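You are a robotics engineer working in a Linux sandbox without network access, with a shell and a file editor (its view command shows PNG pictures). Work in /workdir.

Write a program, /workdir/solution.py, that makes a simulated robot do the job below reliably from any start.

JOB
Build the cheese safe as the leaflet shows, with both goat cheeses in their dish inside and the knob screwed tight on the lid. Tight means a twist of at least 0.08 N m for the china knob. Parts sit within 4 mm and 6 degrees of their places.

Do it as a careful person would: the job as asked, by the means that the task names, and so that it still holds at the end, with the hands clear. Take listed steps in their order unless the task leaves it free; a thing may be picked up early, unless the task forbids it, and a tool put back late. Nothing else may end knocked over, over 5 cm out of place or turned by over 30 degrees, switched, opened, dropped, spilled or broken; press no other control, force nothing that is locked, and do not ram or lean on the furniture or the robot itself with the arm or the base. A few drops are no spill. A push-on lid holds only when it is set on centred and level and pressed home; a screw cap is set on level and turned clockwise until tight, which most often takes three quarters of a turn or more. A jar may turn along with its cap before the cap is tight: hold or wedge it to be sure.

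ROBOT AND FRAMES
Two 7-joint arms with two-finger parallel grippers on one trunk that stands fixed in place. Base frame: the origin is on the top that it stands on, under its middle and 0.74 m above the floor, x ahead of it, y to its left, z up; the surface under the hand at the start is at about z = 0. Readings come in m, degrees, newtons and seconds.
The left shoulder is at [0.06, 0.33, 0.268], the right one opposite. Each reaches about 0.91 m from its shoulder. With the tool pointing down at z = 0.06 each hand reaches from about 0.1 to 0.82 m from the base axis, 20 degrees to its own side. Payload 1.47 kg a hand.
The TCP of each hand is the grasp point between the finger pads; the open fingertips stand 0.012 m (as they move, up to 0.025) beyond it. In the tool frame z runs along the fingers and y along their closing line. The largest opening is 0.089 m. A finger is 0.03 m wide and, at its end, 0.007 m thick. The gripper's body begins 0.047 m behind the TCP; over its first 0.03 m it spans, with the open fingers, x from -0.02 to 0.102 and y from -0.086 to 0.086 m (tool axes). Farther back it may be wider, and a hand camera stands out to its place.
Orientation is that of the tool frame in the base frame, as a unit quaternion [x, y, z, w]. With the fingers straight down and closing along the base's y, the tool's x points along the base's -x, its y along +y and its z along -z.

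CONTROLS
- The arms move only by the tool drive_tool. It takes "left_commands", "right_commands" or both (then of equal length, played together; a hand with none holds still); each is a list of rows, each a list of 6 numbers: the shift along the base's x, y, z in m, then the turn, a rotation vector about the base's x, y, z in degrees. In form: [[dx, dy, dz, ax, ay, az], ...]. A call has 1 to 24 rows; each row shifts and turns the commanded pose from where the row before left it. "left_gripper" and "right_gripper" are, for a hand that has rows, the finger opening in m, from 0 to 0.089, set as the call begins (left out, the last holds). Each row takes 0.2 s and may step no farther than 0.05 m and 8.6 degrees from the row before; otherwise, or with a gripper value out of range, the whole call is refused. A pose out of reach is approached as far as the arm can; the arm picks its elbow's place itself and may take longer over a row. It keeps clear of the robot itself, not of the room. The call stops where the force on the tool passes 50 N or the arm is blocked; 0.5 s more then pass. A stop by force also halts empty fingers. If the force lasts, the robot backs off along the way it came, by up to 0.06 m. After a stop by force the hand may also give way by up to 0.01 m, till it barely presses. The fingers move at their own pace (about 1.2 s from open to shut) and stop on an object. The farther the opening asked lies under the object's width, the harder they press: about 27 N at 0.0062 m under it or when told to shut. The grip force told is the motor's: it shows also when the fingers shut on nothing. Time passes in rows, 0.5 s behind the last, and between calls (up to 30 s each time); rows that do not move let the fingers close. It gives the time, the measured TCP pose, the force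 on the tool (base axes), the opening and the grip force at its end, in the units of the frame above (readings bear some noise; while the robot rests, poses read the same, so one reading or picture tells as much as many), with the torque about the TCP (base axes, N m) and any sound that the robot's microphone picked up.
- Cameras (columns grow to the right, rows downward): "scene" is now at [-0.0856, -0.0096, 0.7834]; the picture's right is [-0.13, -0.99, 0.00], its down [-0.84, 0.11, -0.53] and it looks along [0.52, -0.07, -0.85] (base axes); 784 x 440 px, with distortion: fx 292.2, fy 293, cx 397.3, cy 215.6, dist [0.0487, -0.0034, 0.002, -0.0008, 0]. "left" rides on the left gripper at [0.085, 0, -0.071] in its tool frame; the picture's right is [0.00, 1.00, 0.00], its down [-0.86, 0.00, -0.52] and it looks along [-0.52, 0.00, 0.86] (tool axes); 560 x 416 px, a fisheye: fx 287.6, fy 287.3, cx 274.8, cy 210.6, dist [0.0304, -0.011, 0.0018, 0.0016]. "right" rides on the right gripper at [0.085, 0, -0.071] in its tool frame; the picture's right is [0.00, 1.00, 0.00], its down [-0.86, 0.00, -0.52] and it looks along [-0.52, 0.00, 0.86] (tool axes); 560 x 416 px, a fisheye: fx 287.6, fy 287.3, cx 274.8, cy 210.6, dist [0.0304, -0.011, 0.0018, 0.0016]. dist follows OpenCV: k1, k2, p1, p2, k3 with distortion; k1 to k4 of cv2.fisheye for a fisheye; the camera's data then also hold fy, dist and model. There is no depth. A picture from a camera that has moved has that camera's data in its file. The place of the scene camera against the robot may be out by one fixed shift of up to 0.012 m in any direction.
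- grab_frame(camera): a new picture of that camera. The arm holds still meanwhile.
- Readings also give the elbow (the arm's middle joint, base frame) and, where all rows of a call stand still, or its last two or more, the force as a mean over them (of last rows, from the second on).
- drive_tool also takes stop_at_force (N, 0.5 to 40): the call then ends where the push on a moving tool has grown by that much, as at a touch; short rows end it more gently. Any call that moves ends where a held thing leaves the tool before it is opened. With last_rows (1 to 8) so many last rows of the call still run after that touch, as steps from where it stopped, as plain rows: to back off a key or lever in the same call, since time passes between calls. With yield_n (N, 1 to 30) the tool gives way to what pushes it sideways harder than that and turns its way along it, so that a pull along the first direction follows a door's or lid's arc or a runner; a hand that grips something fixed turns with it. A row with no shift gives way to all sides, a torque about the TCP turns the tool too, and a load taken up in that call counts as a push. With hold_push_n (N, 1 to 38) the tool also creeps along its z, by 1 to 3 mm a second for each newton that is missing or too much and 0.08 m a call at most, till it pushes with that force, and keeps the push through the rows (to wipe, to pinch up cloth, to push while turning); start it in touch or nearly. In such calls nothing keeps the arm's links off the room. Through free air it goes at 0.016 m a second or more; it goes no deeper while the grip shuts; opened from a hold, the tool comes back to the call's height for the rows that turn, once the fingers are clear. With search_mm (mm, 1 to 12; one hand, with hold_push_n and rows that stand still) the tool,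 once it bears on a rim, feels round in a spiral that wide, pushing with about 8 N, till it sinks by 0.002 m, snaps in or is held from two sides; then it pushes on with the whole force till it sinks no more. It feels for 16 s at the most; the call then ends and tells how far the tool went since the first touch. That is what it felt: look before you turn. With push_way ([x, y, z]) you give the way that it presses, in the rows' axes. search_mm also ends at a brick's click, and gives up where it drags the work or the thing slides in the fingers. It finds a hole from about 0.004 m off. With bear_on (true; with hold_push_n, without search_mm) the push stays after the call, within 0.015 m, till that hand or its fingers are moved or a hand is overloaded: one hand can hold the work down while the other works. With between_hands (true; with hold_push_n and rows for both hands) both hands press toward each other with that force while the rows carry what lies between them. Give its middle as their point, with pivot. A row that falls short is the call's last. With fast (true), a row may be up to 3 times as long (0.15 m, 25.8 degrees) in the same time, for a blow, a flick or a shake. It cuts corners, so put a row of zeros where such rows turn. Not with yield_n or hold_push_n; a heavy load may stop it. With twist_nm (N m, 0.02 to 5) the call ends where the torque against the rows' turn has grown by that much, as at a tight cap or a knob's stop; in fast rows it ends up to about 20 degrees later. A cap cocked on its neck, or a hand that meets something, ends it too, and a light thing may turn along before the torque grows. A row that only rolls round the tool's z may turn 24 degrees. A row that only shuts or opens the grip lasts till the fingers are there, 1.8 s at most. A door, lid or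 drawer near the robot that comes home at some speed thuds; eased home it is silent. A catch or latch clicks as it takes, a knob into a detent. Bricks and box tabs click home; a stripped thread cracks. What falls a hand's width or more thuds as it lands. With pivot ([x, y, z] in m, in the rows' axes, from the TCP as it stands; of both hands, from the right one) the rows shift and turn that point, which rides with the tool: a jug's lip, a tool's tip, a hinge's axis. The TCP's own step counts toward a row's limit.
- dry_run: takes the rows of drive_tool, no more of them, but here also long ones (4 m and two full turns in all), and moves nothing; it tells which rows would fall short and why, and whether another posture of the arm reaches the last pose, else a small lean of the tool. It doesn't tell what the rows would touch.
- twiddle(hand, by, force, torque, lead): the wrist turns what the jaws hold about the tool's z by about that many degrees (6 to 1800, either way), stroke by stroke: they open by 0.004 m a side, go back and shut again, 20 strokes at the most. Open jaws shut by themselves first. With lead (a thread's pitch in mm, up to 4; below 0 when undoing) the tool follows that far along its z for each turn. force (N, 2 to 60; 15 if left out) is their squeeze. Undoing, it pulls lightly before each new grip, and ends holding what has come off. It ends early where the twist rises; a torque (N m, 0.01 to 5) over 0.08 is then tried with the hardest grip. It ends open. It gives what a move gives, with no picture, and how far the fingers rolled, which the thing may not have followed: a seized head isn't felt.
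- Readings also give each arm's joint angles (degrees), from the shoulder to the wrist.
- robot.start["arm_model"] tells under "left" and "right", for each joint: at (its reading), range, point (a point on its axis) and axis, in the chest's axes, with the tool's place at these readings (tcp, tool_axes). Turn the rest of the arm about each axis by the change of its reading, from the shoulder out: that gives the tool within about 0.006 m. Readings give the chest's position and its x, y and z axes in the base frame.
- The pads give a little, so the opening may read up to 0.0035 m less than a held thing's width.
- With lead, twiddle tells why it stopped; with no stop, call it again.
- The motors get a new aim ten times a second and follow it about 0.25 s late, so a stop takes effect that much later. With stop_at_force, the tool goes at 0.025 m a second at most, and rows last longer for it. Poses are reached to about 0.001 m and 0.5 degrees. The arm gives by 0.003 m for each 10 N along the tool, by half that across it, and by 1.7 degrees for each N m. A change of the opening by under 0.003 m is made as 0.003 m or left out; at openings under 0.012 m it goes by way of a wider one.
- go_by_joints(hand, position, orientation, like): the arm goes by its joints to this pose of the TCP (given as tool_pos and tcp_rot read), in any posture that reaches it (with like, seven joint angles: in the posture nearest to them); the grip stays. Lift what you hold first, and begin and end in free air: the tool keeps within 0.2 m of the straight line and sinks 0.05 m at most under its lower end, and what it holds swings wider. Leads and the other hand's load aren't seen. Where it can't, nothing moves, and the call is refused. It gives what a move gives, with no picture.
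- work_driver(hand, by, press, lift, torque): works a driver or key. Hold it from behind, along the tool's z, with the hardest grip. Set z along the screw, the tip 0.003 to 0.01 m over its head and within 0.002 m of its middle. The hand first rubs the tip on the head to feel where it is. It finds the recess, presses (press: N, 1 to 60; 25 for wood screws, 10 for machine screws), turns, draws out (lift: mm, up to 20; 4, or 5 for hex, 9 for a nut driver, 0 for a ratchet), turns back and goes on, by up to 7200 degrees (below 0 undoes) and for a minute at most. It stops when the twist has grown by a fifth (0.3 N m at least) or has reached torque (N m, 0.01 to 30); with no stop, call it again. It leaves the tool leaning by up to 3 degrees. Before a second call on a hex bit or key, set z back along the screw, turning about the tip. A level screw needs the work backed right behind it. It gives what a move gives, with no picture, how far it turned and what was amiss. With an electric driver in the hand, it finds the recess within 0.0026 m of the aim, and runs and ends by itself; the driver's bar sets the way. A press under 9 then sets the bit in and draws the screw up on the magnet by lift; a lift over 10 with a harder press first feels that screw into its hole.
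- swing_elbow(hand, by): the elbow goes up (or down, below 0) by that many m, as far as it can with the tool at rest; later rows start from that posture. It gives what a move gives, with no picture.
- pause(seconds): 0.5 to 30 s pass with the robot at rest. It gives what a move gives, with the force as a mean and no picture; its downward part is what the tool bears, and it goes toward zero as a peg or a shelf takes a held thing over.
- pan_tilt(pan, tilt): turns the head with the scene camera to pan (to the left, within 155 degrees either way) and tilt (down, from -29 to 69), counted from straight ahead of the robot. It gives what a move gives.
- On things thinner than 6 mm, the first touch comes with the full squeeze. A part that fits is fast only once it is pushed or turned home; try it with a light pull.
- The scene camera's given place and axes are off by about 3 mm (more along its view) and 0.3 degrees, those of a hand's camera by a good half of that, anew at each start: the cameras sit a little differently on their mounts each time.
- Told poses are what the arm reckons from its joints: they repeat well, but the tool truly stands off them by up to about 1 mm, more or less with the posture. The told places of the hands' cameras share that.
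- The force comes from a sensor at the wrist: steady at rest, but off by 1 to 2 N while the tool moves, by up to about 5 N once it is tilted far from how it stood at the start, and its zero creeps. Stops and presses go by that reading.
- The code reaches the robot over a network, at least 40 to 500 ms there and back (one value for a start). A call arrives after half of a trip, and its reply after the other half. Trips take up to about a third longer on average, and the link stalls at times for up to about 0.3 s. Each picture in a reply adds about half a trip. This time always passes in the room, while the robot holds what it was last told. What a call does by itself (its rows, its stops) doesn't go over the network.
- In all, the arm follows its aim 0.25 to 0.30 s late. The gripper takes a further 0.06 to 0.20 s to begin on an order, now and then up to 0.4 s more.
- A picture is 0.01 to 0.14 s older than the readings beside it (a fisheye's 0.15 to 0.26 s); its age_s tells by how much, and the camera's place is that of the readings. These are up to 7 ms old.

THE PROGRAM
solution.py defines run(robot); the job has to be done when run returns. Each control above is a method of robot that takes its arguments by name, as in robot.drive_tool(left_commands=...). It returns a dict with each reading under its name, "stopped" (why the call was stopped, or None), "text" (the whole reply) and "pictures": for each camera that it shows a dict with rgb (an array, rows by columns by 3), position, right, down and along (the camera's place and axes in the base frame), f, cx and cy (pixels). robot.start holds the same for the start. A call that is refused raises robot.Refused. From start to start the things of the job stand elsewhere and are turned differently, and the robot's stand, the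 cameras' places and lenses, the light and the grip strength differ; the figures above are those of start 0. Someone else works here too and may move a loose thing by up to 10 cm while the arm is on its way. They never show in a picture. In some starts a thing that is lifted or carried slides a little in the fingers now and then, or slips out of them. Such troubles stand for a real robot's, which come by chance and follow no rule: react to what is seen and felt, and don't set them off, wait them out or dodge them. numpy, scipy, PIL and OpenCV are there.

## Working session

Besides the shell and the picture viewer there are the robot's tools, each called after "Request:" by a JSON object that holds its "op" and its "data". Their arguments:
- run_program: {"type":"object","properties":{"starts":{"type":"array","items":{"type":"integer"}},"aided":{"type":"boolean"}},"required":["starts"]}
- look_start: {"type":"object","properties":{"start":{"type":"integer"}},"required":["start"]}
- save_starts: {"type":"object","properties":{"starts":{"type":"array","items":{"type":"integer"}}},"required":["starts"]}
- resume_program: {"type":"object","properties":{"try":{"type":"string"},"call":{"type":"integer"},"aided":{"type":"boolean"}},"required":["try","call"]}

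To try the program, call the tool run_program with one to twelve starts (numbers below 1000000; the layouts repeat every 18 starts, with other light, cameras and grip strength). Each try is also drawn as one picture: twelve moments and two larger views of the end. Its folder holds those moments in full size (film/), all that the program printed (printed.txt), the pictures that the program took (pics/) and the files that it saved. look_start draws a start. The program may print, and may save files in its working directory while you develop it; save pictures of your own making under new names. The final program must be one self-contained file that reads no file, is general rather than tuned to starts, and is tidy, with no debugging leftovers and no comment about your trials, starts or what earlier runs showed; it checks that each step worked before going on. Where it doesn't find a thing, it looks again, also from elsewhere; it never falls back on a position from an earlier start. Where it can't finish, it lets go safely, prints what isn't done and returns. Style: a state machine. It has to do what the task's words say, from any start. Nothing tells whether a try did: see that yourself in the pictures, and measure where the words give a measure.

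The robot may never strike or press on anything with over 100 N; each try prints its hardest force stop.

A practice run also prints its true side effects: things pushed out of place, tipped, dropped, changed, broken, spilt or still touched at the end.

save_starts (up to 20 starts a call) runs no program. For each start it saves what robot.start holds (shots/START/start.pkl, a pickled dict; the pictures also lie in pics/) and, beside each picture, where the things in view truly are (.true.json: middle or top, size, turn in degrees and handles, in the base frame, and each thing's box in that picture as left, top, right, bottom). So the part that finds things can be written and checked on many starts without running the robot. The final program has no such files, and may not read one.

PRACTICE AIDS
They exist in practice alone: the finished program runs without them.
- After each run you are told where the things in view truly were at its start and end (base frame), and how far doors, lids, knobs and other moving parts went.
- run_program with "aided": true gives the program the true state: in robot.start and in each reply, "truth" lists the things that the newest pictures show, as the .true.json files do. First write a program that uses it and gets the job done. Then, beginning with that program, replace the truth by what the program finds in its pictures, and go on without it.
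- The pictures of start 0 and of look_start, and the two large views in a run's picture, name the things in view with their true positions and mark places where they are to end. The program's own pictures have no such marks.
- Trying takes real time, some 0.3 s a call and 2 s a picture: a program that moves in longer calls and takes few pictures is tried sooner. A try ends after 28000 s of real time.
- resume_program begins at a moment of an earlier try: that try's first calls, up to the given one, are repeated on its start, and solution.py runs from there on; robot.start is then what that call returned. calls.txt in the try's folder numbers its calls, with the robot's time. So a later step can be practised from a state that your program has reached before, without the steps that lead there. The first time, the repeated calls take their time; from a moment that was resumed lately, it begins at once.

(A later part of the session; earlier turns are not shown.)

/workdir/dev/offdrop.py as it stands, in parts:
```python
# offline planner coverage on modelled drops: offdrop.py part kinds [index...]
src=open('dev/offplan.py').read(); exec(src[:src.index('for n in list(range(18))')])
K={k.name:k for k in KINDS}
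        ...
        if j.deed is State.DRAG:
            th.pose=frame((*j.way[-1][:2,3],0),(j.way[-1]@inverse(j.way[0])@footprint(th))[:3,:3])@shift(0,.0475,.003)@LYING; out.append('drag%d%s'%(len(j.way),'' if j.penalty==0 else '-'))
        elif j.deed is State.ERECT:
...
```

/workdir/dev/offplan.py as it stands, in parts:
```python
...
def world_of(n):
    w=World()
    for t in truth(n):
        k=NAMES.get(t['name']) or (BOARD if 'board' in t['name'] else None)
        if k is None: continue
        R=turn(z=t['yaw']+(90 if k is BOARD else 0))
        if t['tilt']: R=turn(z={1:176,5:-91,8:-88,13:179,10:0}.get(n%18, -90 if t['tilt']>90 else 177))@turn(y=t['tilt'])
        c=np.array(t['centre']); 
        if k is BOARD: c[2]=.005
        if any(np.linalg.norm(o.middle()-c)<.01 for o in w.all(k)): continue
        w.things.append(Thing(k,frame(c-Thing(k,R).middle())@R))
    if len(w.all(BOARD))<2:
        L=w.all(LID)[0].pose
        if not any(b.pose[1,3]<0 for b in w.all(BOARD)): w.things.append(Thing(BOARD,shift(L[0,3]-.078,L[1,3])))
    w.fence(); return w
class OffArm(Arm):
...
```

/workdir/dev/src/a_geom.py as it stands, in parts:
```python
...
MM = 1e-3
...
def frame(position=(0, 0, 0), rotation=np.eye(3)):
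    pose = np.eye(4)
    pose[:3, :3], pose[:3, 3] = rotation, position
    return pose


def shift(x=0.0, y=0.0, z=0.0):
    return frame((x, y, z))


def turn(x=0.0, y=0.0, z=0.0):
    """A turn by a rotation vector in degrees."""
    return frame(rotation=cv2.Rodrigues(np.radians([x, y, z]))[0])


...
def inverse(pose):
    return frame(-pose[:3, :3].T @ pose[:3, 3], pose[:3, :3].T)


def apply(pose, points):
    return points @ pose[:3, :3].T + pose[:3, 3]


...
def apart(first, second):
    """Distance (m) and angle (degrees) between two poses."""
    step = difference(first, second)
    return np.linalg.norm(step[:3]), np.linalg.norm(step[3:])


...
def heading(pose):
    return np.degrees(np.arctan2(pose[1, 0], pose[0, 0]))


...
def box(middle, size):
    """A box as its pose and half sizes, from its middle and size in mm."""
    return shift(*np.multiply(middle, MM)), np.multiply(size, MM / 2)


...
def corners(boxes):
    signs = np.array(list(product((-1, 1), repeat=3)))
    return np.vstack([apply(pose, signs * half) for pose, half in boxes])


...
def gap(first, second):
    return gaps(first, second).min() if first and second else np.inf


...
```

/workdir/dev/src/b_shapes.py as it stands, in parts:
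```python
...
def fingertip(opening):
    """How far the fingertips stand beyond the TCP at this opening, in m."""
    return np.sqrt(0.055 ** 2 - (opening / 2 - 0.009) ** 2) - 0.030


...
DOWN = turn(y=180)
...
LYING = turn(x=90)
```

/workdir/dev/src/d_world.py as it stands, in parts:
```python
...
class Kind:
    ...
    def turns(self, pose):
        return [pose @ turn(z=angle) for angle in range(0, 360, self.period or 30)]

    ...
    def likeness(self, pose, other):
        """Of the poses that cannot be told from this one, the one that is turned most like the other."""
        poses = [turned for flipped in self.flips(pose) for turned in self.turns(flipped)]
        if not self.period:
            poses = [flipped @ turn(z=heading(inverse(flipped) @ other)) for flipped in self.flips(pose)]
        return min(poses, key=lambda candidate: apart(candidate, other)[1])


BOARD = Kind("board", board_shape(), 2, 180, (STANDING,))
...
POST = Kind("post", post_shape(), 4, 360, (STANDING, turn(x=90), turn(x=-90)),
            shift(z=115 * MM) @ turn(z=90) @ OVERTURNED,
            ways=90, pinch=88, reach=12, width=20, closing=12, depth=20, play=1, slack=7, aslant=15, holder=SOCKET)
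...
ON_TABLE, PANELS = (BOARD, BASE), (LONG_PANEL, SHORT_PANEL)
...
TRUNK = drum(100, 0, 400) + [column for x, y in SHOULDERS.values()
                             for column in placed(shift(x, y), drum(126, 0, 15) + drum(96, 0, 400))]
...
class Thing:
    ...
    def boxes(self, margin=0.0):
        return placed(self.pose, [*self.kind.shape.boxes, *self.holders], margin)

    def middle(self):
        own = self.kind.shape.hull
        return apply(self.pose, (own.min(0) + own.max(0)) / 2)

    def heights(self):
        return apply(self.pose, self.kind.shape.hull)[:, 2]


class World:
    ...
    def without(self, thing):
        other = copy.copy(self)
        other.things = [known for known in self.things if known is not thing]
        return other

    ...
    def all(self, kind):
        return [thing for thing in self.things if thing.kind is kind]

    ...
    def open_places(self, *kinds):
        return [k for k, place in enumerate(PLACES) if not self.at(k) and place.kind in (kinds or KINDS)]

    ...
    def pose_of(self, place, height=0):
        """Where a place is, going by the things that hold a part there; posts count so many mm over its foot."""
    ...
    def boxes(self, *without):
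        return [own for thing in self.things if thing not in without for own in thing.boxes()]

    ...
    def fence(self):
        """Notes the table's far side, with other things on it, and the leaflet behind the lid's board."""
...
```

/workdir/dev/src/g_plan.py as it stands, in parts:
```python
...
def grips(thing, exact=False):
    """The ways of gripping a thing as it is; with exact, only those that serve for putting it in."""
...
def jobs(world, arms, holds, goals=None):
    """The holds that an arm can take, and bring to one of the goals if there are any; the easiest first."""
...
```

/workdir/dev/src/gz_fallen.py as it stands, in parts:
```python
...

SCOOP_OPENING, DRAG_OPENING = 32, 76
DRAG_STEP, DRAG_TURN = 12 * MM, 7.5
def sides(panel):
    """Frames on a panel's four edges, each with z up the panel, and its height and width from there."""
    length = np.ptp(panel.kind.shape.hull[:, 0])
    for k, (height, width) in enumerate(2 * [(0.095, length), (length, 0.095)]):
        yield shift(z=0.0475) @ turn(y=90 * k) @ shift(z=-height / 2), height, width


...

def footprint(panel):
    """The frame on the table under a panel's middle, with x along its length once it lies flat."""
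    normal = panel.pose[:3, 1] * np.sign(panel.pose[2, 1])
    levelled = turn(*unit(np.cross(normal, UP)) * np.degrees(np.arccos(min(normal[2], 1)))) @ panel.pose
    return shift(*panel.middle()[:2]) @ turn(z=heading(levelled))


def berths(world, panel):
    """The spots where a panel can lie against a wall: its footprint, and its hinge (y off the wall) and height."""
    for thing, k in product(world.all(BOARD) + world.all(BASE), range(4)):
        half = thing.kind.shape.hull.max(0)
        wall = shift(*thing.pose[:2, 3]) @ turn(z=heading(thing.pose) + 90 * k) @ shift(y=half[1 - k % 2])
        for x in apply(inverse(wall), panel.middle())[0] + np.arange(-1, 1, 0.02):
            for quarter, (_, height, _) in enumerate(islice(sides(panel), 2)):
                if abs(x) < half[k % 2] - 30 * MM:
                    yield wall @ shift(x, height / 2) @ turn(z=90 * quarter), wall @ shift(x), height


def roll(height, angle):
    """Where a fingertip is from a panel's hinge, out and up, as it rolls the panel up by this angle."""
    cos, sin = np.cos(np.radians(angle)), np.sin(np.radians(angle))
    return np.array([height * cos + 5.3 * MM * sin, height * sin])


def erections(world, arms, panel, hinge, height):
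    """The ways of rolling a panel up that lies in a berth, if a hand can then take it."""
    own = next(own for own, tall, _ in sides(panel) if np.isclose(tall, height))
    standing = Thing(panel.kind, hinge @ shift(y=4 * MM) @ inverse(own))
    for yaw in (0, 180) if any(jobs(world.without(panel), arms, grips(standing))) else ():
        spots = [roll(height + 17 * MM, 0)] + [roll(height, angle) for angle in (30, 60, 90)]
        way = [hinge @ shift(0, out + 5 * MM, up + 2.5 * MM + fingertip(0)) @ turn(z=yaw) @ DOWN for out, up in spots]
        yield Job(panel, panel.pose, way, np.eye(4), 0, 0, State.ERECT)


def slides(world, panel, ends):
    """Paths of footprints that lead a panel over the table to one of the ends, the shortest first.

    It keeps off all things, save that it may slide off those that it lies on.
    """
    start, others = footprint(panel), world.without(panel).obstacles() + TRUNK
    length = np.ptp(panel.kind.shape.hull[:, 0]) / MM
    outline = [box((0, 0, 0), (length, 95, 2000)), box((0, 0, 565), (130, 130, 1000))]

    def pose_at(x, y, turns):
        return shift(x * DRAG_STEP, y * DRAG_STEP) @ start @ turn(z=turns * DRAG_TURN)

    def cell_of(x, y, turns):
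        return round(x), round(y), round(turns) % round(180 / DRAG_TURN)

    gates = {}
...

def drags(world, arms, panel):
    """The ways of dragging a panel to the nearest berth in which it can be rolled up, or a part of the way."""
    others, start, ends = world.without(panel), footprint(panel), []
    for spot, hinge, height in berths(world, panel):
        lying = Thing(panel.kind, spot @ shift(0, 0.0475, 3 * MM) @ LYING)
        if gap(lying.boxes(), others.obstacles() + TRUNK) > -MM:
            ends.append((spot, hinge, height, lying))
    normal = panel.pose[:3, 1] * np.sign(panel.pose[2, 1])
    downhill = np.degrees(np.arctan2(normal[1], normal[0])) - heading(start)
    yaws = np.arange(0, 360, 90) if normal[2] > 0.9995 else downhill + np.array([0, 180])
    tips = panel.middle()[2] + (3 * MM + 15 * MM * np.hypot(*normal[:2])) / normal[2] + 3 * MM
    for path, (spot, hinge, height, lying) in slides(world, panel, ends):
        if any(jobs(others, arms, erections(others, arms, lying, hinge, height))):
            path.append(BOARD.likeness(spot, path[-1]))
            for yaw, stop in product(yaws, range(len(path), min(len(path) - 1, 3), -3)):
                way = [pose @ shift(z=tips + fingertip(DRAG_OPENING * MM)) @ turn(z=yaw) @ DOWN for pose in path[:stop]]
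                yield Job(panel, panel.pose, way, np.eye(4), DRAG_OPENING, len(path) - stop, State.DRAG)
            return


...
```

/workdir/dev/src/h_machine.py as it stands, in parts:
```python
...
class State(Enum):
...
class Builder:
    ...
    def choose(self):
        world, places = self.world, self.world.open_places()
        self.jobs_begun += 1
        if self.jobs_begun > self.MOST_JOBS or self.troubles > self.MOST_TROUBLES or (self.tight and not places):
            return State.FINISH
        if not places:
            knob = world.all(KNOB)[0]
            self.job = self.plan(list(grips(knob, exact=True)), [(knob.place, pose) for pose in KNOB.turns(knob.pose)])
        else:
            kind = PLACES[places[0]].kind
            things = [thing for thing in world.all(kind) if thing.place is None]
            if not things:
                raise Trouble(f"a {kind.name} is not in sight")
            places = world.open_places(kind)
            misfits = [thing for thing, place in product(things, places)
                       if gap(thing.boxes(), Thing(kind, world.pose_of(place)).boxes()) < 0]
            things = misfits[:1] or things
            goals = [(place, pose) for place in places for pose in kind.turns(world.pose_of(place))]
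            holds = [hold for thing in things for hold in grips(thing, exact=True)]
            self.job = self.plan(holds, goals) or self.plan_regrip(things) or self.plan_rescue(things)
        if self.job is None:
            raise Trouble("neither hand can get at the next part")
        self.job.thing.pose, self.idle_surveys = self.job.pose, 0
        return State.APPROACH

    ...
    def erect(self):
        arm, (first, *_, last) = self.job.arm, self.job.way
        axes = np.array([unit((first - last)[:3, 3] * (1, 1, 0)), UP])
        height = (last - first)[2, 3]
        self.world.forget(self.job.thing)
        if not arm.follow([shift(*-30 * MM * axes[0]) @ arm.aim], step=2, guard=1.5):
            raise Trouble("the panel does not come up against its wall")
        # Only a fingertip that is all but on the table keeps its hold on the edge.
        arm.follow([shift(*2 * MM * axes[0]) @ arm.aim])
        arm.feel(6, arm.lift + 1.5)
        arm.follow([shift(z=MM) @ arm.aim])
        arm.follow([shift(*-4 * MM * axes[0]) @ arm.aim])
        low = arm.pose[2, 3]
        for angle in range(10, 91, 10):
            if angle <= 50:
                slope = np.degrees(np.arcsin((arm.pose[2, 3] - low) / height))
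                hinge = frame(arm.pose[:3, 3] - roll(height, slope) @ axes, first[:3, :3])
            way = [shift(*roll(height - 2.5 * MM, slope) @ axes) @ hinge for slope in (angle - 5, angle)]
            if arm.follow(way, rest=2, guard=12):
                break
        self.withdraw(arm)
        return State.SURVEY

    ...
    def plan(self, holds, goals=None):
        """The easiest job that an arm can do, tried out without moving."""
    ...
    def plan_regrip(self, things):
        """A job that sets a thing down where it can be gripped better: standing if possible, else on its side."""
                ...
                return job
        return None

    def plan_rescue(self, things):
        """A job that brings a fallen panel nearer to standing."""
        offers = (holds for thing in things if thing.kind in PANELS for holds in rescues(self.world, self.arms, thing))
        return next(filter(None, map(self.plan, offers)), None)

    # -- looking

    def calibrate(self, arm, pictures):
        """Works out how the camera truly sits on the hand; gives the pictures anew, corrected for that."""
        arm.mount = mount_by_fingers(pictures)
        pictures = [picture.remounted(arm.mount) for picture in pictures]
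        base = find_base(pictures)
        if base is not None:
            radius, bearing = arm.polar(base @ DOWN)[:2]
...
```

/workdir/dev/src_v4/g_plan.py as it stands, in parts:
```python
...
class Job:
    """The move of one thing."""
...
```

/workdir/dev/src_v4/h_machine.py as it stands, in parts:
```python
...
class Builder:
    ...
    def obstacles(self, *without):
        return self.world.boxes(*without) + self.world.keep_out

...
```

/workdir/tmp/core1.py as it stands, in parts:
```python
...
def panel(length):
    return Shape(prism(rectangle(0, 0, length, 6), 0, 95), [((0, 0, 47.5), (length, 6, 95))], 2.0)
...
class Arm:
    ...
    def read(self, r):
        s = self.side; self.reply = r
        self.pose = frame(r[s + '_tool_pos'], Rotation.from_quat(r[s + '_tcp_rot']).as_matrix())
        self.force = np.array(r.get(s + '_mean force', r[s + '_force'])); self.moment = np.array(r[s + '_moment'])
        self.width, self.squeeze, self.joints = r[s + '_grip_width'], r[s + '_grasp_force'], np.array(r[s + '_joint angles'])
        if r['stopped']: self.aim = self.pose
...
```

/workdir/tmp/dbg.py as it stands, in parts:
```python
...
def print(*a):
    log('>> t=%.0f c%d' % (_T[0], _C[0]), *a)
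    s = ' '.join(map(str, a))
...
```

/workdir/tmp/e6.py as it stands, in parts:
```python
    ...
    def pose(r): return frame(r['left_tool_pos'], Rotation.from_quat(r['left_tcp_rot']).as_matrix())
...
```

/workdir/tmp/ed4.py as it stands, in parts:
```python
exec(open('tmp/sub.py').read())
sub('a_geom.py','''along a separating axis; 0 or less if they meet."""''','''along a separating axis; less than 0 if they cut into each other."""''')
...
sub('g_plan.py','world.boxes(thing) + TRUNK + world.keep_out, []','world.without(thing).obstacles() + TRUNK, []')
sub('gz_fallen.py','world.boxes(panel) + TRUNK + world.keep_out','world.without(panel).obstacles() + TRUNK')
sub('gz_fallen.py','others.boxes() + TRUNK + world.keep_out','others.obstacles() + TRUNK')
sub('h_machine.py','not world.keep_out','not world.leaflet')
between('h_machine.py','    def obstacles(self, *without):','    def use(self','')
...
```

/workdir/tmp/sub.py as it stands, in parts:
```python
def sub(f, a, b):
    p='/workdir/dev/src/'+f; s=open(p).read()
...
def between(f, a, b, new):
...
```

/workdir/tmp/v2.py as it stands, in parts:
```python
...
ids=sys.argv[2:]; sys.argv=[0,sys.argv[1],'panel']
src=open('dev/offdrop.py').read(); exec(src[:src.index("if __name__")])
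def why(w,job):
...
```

View /workdir/tmp/v1.png

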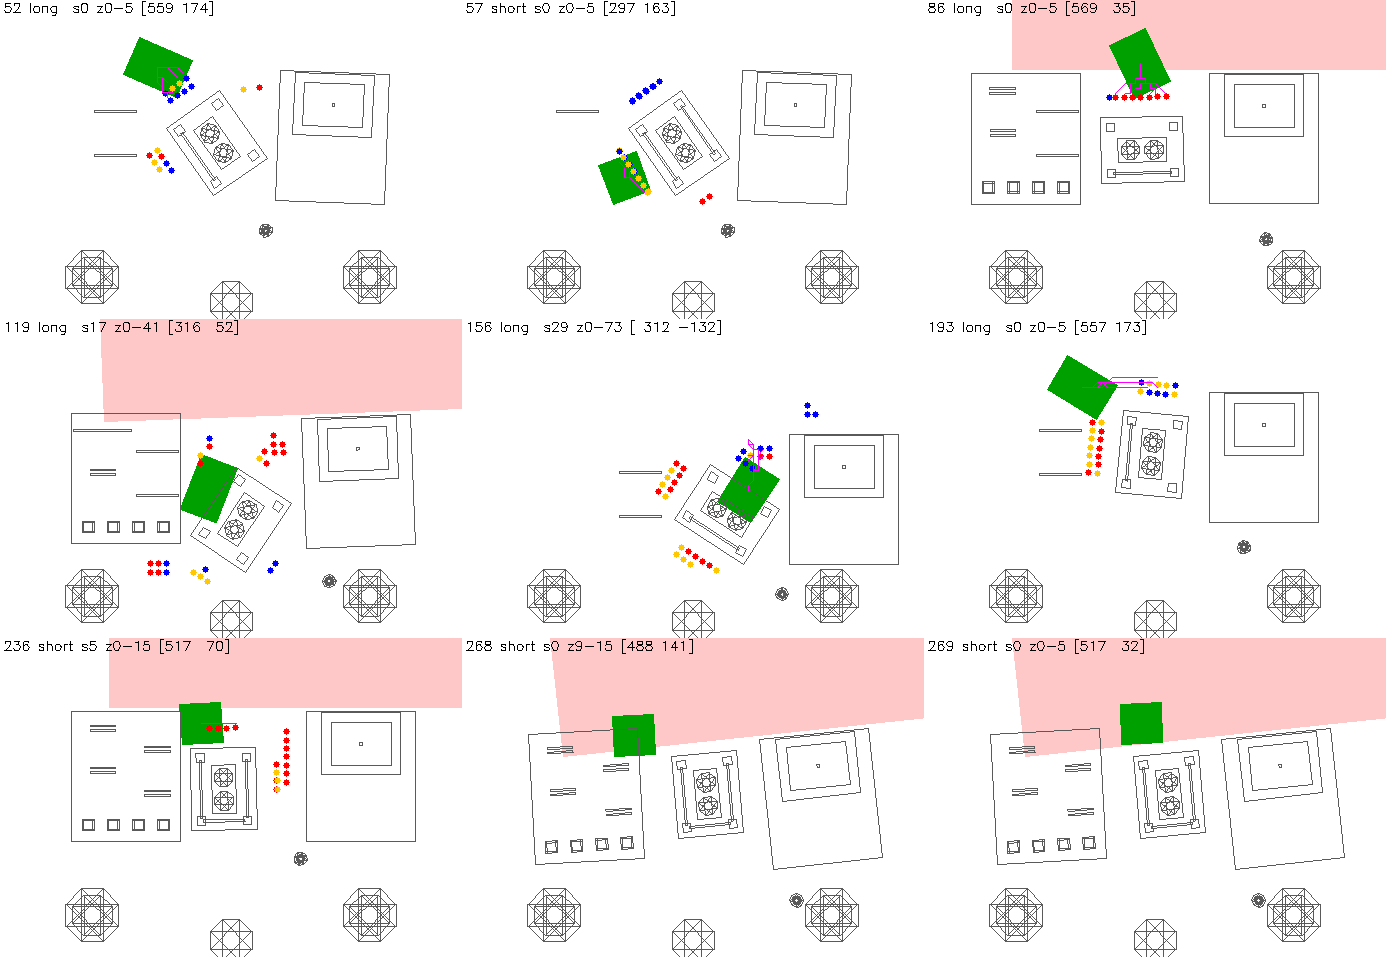

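```bash
cd /workdir; cat > tmp/ed5.py <<'EOF'
exec(open('tmp/sub.py').read())
between('gz_fallen.py','def erections(','def slides(','''def erections(world, arms, panel, hinge, height):
    """The ways of rolling a panel up that lies at a berth, if a hand can then take it."""
    own = next(own for own, tall, _ in sides(panel) if np.isclose(tall, height))
    standing = Thing(panel.kind, hinge @ shift(y=4 * MM) @ inverse(own))
    behind = apply(inverse(hinge), corners(panel.boxes()))[:, 1].max() + 7 * MM
    spots = [roll(behind, 0)] + [roll(height, angle) for angle in (30, 60, 90)]
    ways = [[hinge @ shift(0, out + 5 * MM, up + 2.5 * MM + fingertip(0)) @ turn(z=yaw) @ DOWN for out, up in spots]
            for yaw in (0, 180)]
    holds = [Job(panel, panel.pose, way, np.eye(4), 0, 0, State.ERECT) for way in ways]
    return holds if any(jobs(world, arms, holds)) and any(jobs(world.without(panel), arms, grips(standing))) else []


''')
between('gz_fallen.py','def drags(',None,'''def drags(panel, path):
    """The ways of dragging a panel along a path or a part of it; fingers that are wide apart turn it best."""
    normal = upper_side(panel)
    downhill = np.degrees(np.arctan2(normal[1], normal[0])) - heading(path[0])
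    presses = [(76, 0, 0, 0)] + [(20, x, y, 4 + np.hypot(x, y) / 25) for x, y in product((-25, 0, 25), repeat=2)]
    for (opening, x, y, penalty), yaw in product(presses, range(0, 360, 30)):
        across = np.radians(yaw - downhill)
        if abs(np.sin(across)) * opening * np.hypot(*normal[:2]) < 5:
            spot = apply(path[0], np.array([x, y, 0]) * MM)
            level = (normal @ (panel.middle() - spot) + 3 * MM + 17 * MM * np.hypot(*normal[:2])) / normal[2]
            tool = shift(x * MM, y * MM, level + 3 * MM + fingertip(opening * MM)) @ turn(z=yaw) @ DOWN
            for stop in range(len(path), min(len(path) - 1, 3), -4):
                way = [pose @ tool for pose in path[:stop]]
                yield Job(panel, panel.pose, way, np.eye(4), opening, penalty + len(path) - stop, State.DRAG)


def rescues(world, arms, panel):
    """Sets of holds for a panel that no hand can grip: to roll it up where it lies, or to drag it to a berth."""
    if panel.middle()[2] > 50 * MM or upper_side(panel)[2] < 0.6:
        return
    here, others, ends = footprint(panel), world.without(panel), []
    for spot, hinge, height in berths(world, panel):
        lying = Thing(panel.kind, spot @ shift(0, 0.0475, 3 * MM) @ LYING)
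        if gap(lying.boxes(), others.obstacles() + TRUNK) > 2 * MM:
            ends.append((spot, hinge, height, lying))
            along, off, _ = apply(inverse(hinge), panel.middle()) - (0, height / 2, 0)
            if (panel.heights().max() < 10 * MM and abs(along) < 15 * MM and abs(off) < 25 * MM
                    and apart(BOARD.likeness(spot, here), here)[1] < 7):
                yield erections(world, arms, panel, hinge, height)
    paths = (path + [BOARD.likeness(spot, path[-1])] for path, (spot, hinge, height, lying) in slides(world, panel, ends)
             if erections(others, arms, lying, hinge, height))
    for path in islice(paths, 6):
        yield list(drags(panel, path))


''')
between('gz_fallen.py','def footprint(','    levelled =','''def upper_side(panel):
    return panel.pose[:3, 1] * np.copysign(1, panel.pose[2, 1])


def footprint(panel):
    """The frame on the table under a panel's middle, with x along its length once it lies flat."""
    normal = upper_side(panel)
''')
sub('gz_fallen.py','shift(x, height / 2) @','shift(x, height / 2 + 5 * MM) @')
sub('gz_fallen.py','SCOOP_OPENING, DRAG_OPENING = 32, 76','SCOOP_OPENING = 32')
sub('gz_fallen.py','box((0, 0, 565), (130, 130, 1000))','box((0, 0, 565), (100, 100, 1000))')
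sub('h_machine.py','''        height = (last - first)[2, 3]
''','''        away, height = axes @ (first - last)[:3, 3] * (1, -1)
''')
sub('h_machine.py','shift(*-30 * MM * axes[0])','shift(*(height - away - 15 * MM) * axes[0])')
between('h_machine.py','''            places = world.open_places(kind)
            misfits''','''        if self.job is None:''','''            places = world.open_places(kind)
            goals = [(place, pose) for place in places for pose in kind.turns(world.pose_of(place))]
            in_the_way = [thing for thing in things if abs(thing.pose[2, 2]) < 0.85 or any(
                gap(thing.boxes(), Thing(kind, world.pose_of(place)).boxes()) < 0 for place in places)]
            self.job = self.plan_for(in_the_way, goals) or self.plan_for(set(things) - set(in_the_way), goals)
''')
between('h_machine.py','    def plan_rescue(','    # -- looking','''    def plan_for(self, things, goals):
        """A job that takes one of the things to a goal, or else one that brings that nearer."""
        offers = (holds for thing in things if thing.kind in PANELS for holds in rescues(self.world, self.arms, thing))
        return (self.plan([hold for thing in things for hold in grips(thing, exact=True)], goals)
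                or self.plan_regrip(things) or next(filter(None, map(self.plan, offers)), None))

''')
sub('h_machine.py','''self.job = self.plan_for(in_the_way, goals) or self.plan_for(set(things) - set(in_the_way), goals)''','''rest = [thing for thing in things if thing not in in_the_way]
            self.job = self.plan_for(in_the_way, goals) or self.plan_for(rest, goals)''')
s=open('dev/offplan.py').read()
s=s.replace("    w.fence(); return w","""    if len(w.all(BOARD))<2:
        P=np.mean([t.middle() for t in w.all(POST)],0); w.things.append(Thing(BOARD,shift(P[0]+.115,P[1])))
    w.fence(); return w""").replace("if not any(b.pose[1,3]<0 for b","if not any(b.pose[1,3]<-.1 for b")
open('dev/offplan.py','w').write(s)
s=open('dev/offdrop.py').read()
s=s.replace("th.pose=frame((*j.way[-1][:2,3],0),(j.way[-1]@inverse(j.way[0])@footprint(th))[:3,:3])@shift","th.pose=j.way[-1]@inverse(j.way[0])@footprint(th)@shift").replace("'' if j.penalty==0 else '-'","'p%d'%j.penalty")
open('dev/offdrop.py','w').write(s)
EOF
python tmp/ed5.py; cat > tmp/mk.py <<'EOF'
exec(open('dev/offplan.py').read().split('for n in list(range(18))')[0])
for n in range(18): print(n,[(b.pose[:2,3]*1000).round().astype(int).tolist() for b in world_of(n).all(BOARD)],end='; ')
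EOF
python tmp/mk.py; cat > tmp/dr.sh <<'EOF'
export OMP_NUM_THREADS=1
(timeout 1500 python dev/offdrop.py 0 "$@" > tmp/o0.txt 2>&1 & timeout 1500 python dev/offdrop.py 1 "$@" > tmp/o1.txt 2>&1; wait)
EOF
(OMP_NUM_THREADS=1 timeout 500 python dev/drops.py 0 & OMP_NUM_THREADS=1 timeout 500 python dev/drops.py 1; wait) 2>&1 | tail -3
```

```text
0 [[390, 150], [381, -397]]; 1 [[340, -310], [343, 245]]; 2 [[390, 300], [390, -260]]; 3 [[392, -242], [390, 350]]; 4 [[290, 200], [290, -360]]; 5 [[389, 307], [390, -260]]; 6 [[343, 201], [358, -357]]; 7 [[340, 250], [333, -304]]; 8 [[394, -258], [390, 300]]; 9 [[290, -360], [290, 200]]; 10 [[390, 200], [382, -361]]; 11 [[390, -260], [390, 300]]; 12 [[346, 246], [339, -301]]; 13 [[390, 250], [390, -310]]; 14 [[340, 300], [339, -260]]; 15 [[342, 254], [337, -305]]; 16 [[345, 204], [352, -354]]; 17 [[390, 200], [390, -360]];     b.choose(); j=b.job; obs=b.obstacles(j.thing); pick=j.thing.pose@j.grip; top=cleared(pick,j.boxes(),obs+HOLDERS)
                             ^^^^^^^^^^^
AttributeError: 'Builder' object has no attribute 'obstacles'
```

```bash
cd /workdir && wc -l dev/src/*.py && ls runs | tail -20
```

```text
  144 dev/src/a_geom.py
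  165 dev/src/b_shapes.py
  258 dev/src/c_vision.py
  220 dev/src/d_world.py
  137 dev/src/e_search.py
  130 dev/src/f_arm.py
  149 dev/src/g_plan.py
  155 dev/src/gz_fallen.py
  503 dev/src/h_machine.py
 1861 total
024_start54
025_start55
025_start56
025_start57
025_start58
025_start59
025_start60
026_start61
026_start62
026_start63
026_start64
026_start65
026_start66
026_start67
026_start68
027_start0
028_start0
029_start0
030_start0
031_start0
```

```bash
cd /workdir && cat dev/src/a_geom.py dev/src/b_shapes.py
```

```text
"""Builds the cheese safe: dish, cheeses, posts, long panels, short panels, lid and knob.

The hand cameras find each part by its edges. A state machine takes the parts to their places in
the leaflet's order and checks each move by sight and by touch before it goes on.
"""
import copy
from contextlib import suppress
from dataclasses import dataclass, field, replace
from enum import Enum, auto
from heapq import heapify, heappop, heappush
from itertools import count as counter, islice, product

import cv2
import numpy as np
from scipy.ndimage import maximum_filter1d
from scipy.spatial.transform import Rotation

MM = 1e-3
UP = np.array([0.0, 0.0, 1.0])


class Trouble(Exception):
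    """Something did not go as it should."""


class OutOfReach(Trouble):
    """An arm cannot get to a pose."""


class Slipped(Trouble):
    """Something that both fingers touched has left them."""


# ---------------------------------------------------------------- poses (4 x 4 matrices) and boxes

def unit(v):
    return v / (np.linalg.norm(v, axis=-1, keepdims=True) + 1e-12)


def frame(position=(0, 0, 0), rotation=np.eye(3)):
    pose = np.eye(4)
    pose[:3, :3], pose[:3, 3] = rotation, position
    return pose


def shift(x=0.0, y=0.0, z=0.0):
    return frame((x, y, z))


def turn(x=0.0, y=0.0, z=0.0):
    """A turn by a rotation vector in degrees."""
    return frame(rotation=cv2.Rodrigues(np.radians([x, y, z]))[0])


def nudge(step):
    """A small move, given in mm and degrees."""
    return shift(*np.multiply(step[:3], MM)) @ turn(*step[3:])


def inverse(pose):
    return frame(-pose[:3, :3].T @ pose[:3, 3], pose[:3, :3].T)


def apply(pose, points):
    return points @ pose[:3, :3].T + pose[:3, 3]


def difference(start, end):
    """Shift (m) and rotation vector (degrees) that lead from one pose to another, in base axes."""
    rotation = Rotation.from_matrix(end[:3, :3] @ start[:3, :3].T)
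    return np.r_[end[:3, 3] - start[:3, 3], rotation.as_rotvec(degrees=True)]


def moved(pose, step):
    return frame(pose[:3, 3] + step[:3], turn(*step[3:])[:3, :3] @ pose[:3, :3])


def apart(first, second):
    """Distance (m) and angle (degrees) between two poses."""
    step = difference(first, second)
    return np.linalg.norm(step[:3]), np.linalg.norm(step[3:])


def near(first, second, millimetres, degrees):
    distance, angle = apart(first, second)
    return distance < millimetres * MM and angle < degrees


def heading(pose):
    return np.degrees(np.arctan2(pose[1, 0], pose[0, 0]))


def tilt(pose):
    return np.degrees(np.arccos(np.clip(pose[2, 2], -1, 1)))


def askew(pose):
    """How many degrees a pose is from resting on a face."""
    return np.degrees(np.arccos(min(np.abs(pose[2, :3]).max(), 1)))


def box(middle, size):
    """A box as its pose and half sizes, from its middle and size in mm."""
    return shift(*np.multiply(middle, MM)), np.multiply(size, MM / 2)


def placed(pose, boxes, margin=0.0):
    return [(pose @ own, half + margin) for own, half in boxes]


def corners(boxes):
    signs = np.array(list(product((-1, 1), repeat=3)))
    return np.vstack([apply(pose, signs * half) for pose, half in boxes])


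def gaps(first, second):
    """For each pair of boxes their distance along a separating axis; less than 0 if they cut into each other."""
    (a, half_a), (b, half_b) = (map(np.array, zip(*boxes)) for boxes in (first, second))
    i, j = np.indices((len(a), len(b))).reshape(2, -1)
    axes_a, axes_b = a[i, :3, :3].transpose(0, 2, 1), b[j, :3, :3].transpose(0, 2, 1)
    across = unit(np.cross(axes_a[:, :, None], axes_b[:, None]).reshape(-1, 9, 3))
    axes = np.concatenate([axes_a, axes_b, across], 1)
    spans = (np.abs(axes @ (b[j, :3, 3:] - a[i, :3, 3:]))
             - np.abs(axes @ a[i, :3, :3]) @ half_a[i, :, None]
             - np.abs(axes @ b[j, :3, :3]) @ half_b[j, :, None])
    return np.where(np.linalg.norm(axes, axis=2) > 0.999, spans[..., 0], -np.inf).max(1)


def gap(first, second):
    return gaps(first, second).min() if first and second else np.inf


def hidden(eye, points, boxes):
    """Which points lie behind one of the boxes, as seen from the eye."""
    behind = np.zeros(len(points), bool)
    for pose, half in boxes:
        start = (eye - pose[:3, 3]) @ pose[:3, :3]
        rays = (points - eye) @ pose[:3, :3] + 1e-12
        low, high = (-half - start) / rays, (half - start) / rays
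        enter, leave = np.minimum(low, high).max(1), np.maximum(low, high).min(1)
        behind |= (enter < leave) & (enter < 1) & (leave > 0)
    return behind


# ---------------------------------------------------------------- shapes (measures in mm)

def rectangle(length, width, x=0, y=0):
    return np.array([(-1, -1), (1, -1), (1, 1), (-1, 1)]) * (length / 2, width / 2) + (x, y)


def circle(radius, x=0, count=48):
    angles = np.linspace(0, 2 * np.pi, count, endpoint=False)
    return np.c_[x + radius * np.cos(angles), radius * np.sin(angles)]


def loop(outline, z):
    points = np.c_[outline, np.full(len(outline), z)]
    return list(zip(points, np.roll(points, -1, 0)))


def uprights(outline, low, high):
    return [(np.r_[point, low], np.r_[point, high]) for point in outline]


def prism(outline, low, high):
    return loop(outline, low) + loop(outline, high) + uprights(outline, low, high)


class Angular:
    """A thing that shows fixed edges. Points are spaced along them, with at least so many on each."""

    def __init__(self, edges, boxes, spacing, least=1, solids=None):
        points, tangents = [], []
        for start, end in edges:
            count = max(least, int(np.linalg.norm(end - start) / spacing) - 1)
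            points += list(np.linspace(start, end, count + 2)[1:-1] * MM)
            tangents += [unit(end - start)] * count
        self.points, self.tangents, self.boxes = np.array(points), np.array(tangents), boxes
        self.hull, self.solids = corners(boxes), solids or boxes

    def outline(self, pose, picture):
        """Points on the edges that face the camera, with their directions, in the thing's frame."""
        own = placed(pose, self.solids, -0.05 * MM)
        seen = ~hidden(picture.eye, apply(pose, self.points), own)
        return self.points[seen], self.tangents[seen]


class Round:
    """A turned thing, made of convex pieces that are given as (radius, height) pairs."""

    def __init__(self, pieces, boxes):
        self.pieces = [np.vstack([np.c_[circle(radius), np.full(48, z)] for radius, z in piece]) * MM
                       for piece in pieces]
        self.boxes, self.hull = boxes, np.vstack(self.pieces)

    def outline(self, pose, picture):
        """Points on the silhouette, with their directions, in the thing's frame."""
        flat = [picture.project(apply(pose, piece)).astype(np.float32) for piece in self.pieces]
        hulls = [cv2.convexHull(pixels, returnPoints=False)[:, 0] for pixels in flat]
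        points, tangents = [], []
        for k, (piece, hull) in enumerate(zip(self.pieces, hulls)):
            ring = piece[np.r_[hull, hull[0]]]
            length = np.r_[0, np.cumsum(np.linalg.norm(np.diff(ring, axis=0), axis=1))]
            even = np.linspace(0, length[-1], 60, endpoint=False)
            ring = np.stack([np.interp(even, length, values) for values in ring.T], 1)
            others = [flat[n][hulls[n]] for n in range(len(flat)) if n != k]
            free = [all(cv2.pointPolygonTest(other, tuple(pixel), False) < 0 for other in others)
                    for pixel in picture.project(apply(pose, ring))]
            points.append(ring[free])
            tangents.append(unit(np.roll(ring, -1, 0) - np.roll(ring, 1, 0))[free])
        return np.vstack(points), np.vstack(tangents)


def drum(diameter, low, high):
    """Boxes that together come close to a cylinder."""
    plank = [box((0, 0, (low + high) / 2), (diameter, 0.41 * diameter, high - low))]
    return [placed(turn(z=angle), plank)[0] for angle in (0, 45, 90, 135)]


def board_shape():
    return Angular(loop(rectangle(310, 260), 10), [box((0, 0, 5), (310, 260, 10))], 6)


def base_shape():
    edges = loop(rectangle(196, 156), 26) + loop(rectangle(119, 59), 26)
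    for x, y in MORTISES:
        edges += loop(rectangle(21, 21, x, y), 26)
    return Angular(edges, [box((0, 0, 13), (196, 156, 26))], 3)


def dish_shape():
    edges = prism(rectangle(116, 56), 0, 16) + loop(circle(25, -28), 16) + loop(circle(25, 28), 16)
    return Angular(edges, [box((0, 0, 8), (116, 56, 16))], 3)


def cheese_shape():
    upper = [(21.3, 29.5), (20.7, 31.8), (19.1, 33.4), (16.8, 34)]
    return Round([upper + [(22, 17)] + [(radius, 34 - z) for radius, z in upper]], drum(44, 0, 34))


def knob_shape():
    head, neck = [(9.7, 13.5), (15, 18), (15, 28), (14, 30), (12, 31)], [(9.7, 0), (9.7, 13.5)]
    return Round([head, neck], drum(30, 16, 31) + drum(19, 0, 16))


def post_shape():
    """A square post with grooves along its +x and +y faces."""
    section = np.array([(-10, -10), (10, -10), (10, -3.5), (5, -3.5), (5, 3.5), (10, 3.5),
                        (10, 10), (3.5, 10), (3.5, 5), (-3.5, 5), (-3.5, 10), (-10, 10)])
    edges = loop(section, 0) + loop(section, 115) + uprights(section[np.abs(section).max(1) == 10], 0, 115)
    pieces = ((-2.5, -2.5, 15, 15), (0, -6.75, 20, 6.5), (-6.75, 0, 6.5, 20), (6.75, 6.75, 6.5, 6.5))
    solids = [box((x, y, 57.5), (length, width, 115)) for x, y, length, width in pieces]
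    return Angular(edges, [box((0, 0, 57.5), (20, 20, 115))], 6, 4, solids)


def panel_shape(length):
    """A frame with gauze in it; its bevels make it look a little thinner than it is."""
    window = [(np.r_[x0, y, z0], np.r_[x1, y, z1]) for y in (-2.75, 2.75)
              for (x0, z0, _), (x1, z1, _) in loop(rectangle(length - 26, 69, 0, 47.5), 0)]
    return Angular(prism(rectangle(length, 5.5), 0, 95) + window, [box((0, 0, 47.5), (length, 5.5, 95))], 7, 6)


def lid_shape():
    """The lid, from the underside of its plug up; the stud stands on top."""
    boxes = [box((0, 0, 12), (188, 148, 8)), box((0, 0, 4), (142, 102, 8)), box((0, 0, 22), (6, 6, 12))]
    return Angular(loop(rectangle(188, 148), 16), boxes, 3)


def fingers_shape():
    """The outline of the wide open fingers as their own camera sees it, in the tool's frame."""
    lines = np.array([((14, 48, 10.5), (14, 50.5, 10.5)), ((14, 52.65, 9), (14, 52.65, -2)),
                      ((11, 44.1, 9), (-11, 44.1, 9)), ((-14, 44.1, 7), (-14, 44.1, -10))])
    return Angular([*lines, *lines * (1, -1, 1)], body_boxes(0)[:1], 100, 8)


def fingertip(opening):
    """How far the fingertips stand beyond the TCP at this opening, in m."""
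    return np.sqrt(0.055 ** 2 - (opening / 2 - 0.009) ** 2) - 0.030


def finger_boxes(opening):
    tip, inner = fingertip(opening) / MM, opening / 2 / MM
    parts = ((30, inner, inner + 7, 0, 19), (30, inner, inner + 13, 18, 45), (36, max(inner - 6, 6), inner + 38, 42, 68))
    return [box((0, side * (near + far) / 2, tip - (front + back) / 2), (width, far - near, back - front))
            for side in (-1, 1) for width, near, far, front, back in parts]


def body_boxes(opening):
    """Palm, camera, the gripper's body and the wrist, in the tool's frame."""
    return [box((0, 0, -62), (44, max(opening / MM + 84, 112), 30)), box((62, 0, -85), (84, 50, 76)),
            box((0, 0, -125), (84, 130, 100)), box((0, 0, -235), (100, 100, 120))]


def hand_boxes(opening):
    return finger_boxes(opening) + body_boxes(opening)


# What holds a panel, a post and the lid on their boards, as it stands on the table.
CLIP = [box((0, y, 20), (60, 4, 20)) for y in (-5.5, 5.5)]
SOCKET = [placed(turn(z=angle), [box((12.3, 0, 15.5), (3.4, 28, 11))])[0] for angle in (0, 90, 180, 270)]
RAILS = [box((x, 0, 16), (10, 100, 12)) for x in (-45, 45)]

WIDE_OPEN = 88.8
MORTISES = [(-75, -55), (75, -55), (75, 55), (-75, 55)]
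DOWN = turn(y=180)
STANDING, OVERTURNED = np.eye(4), turn(x=180)
LYING = turn(x=90)
```

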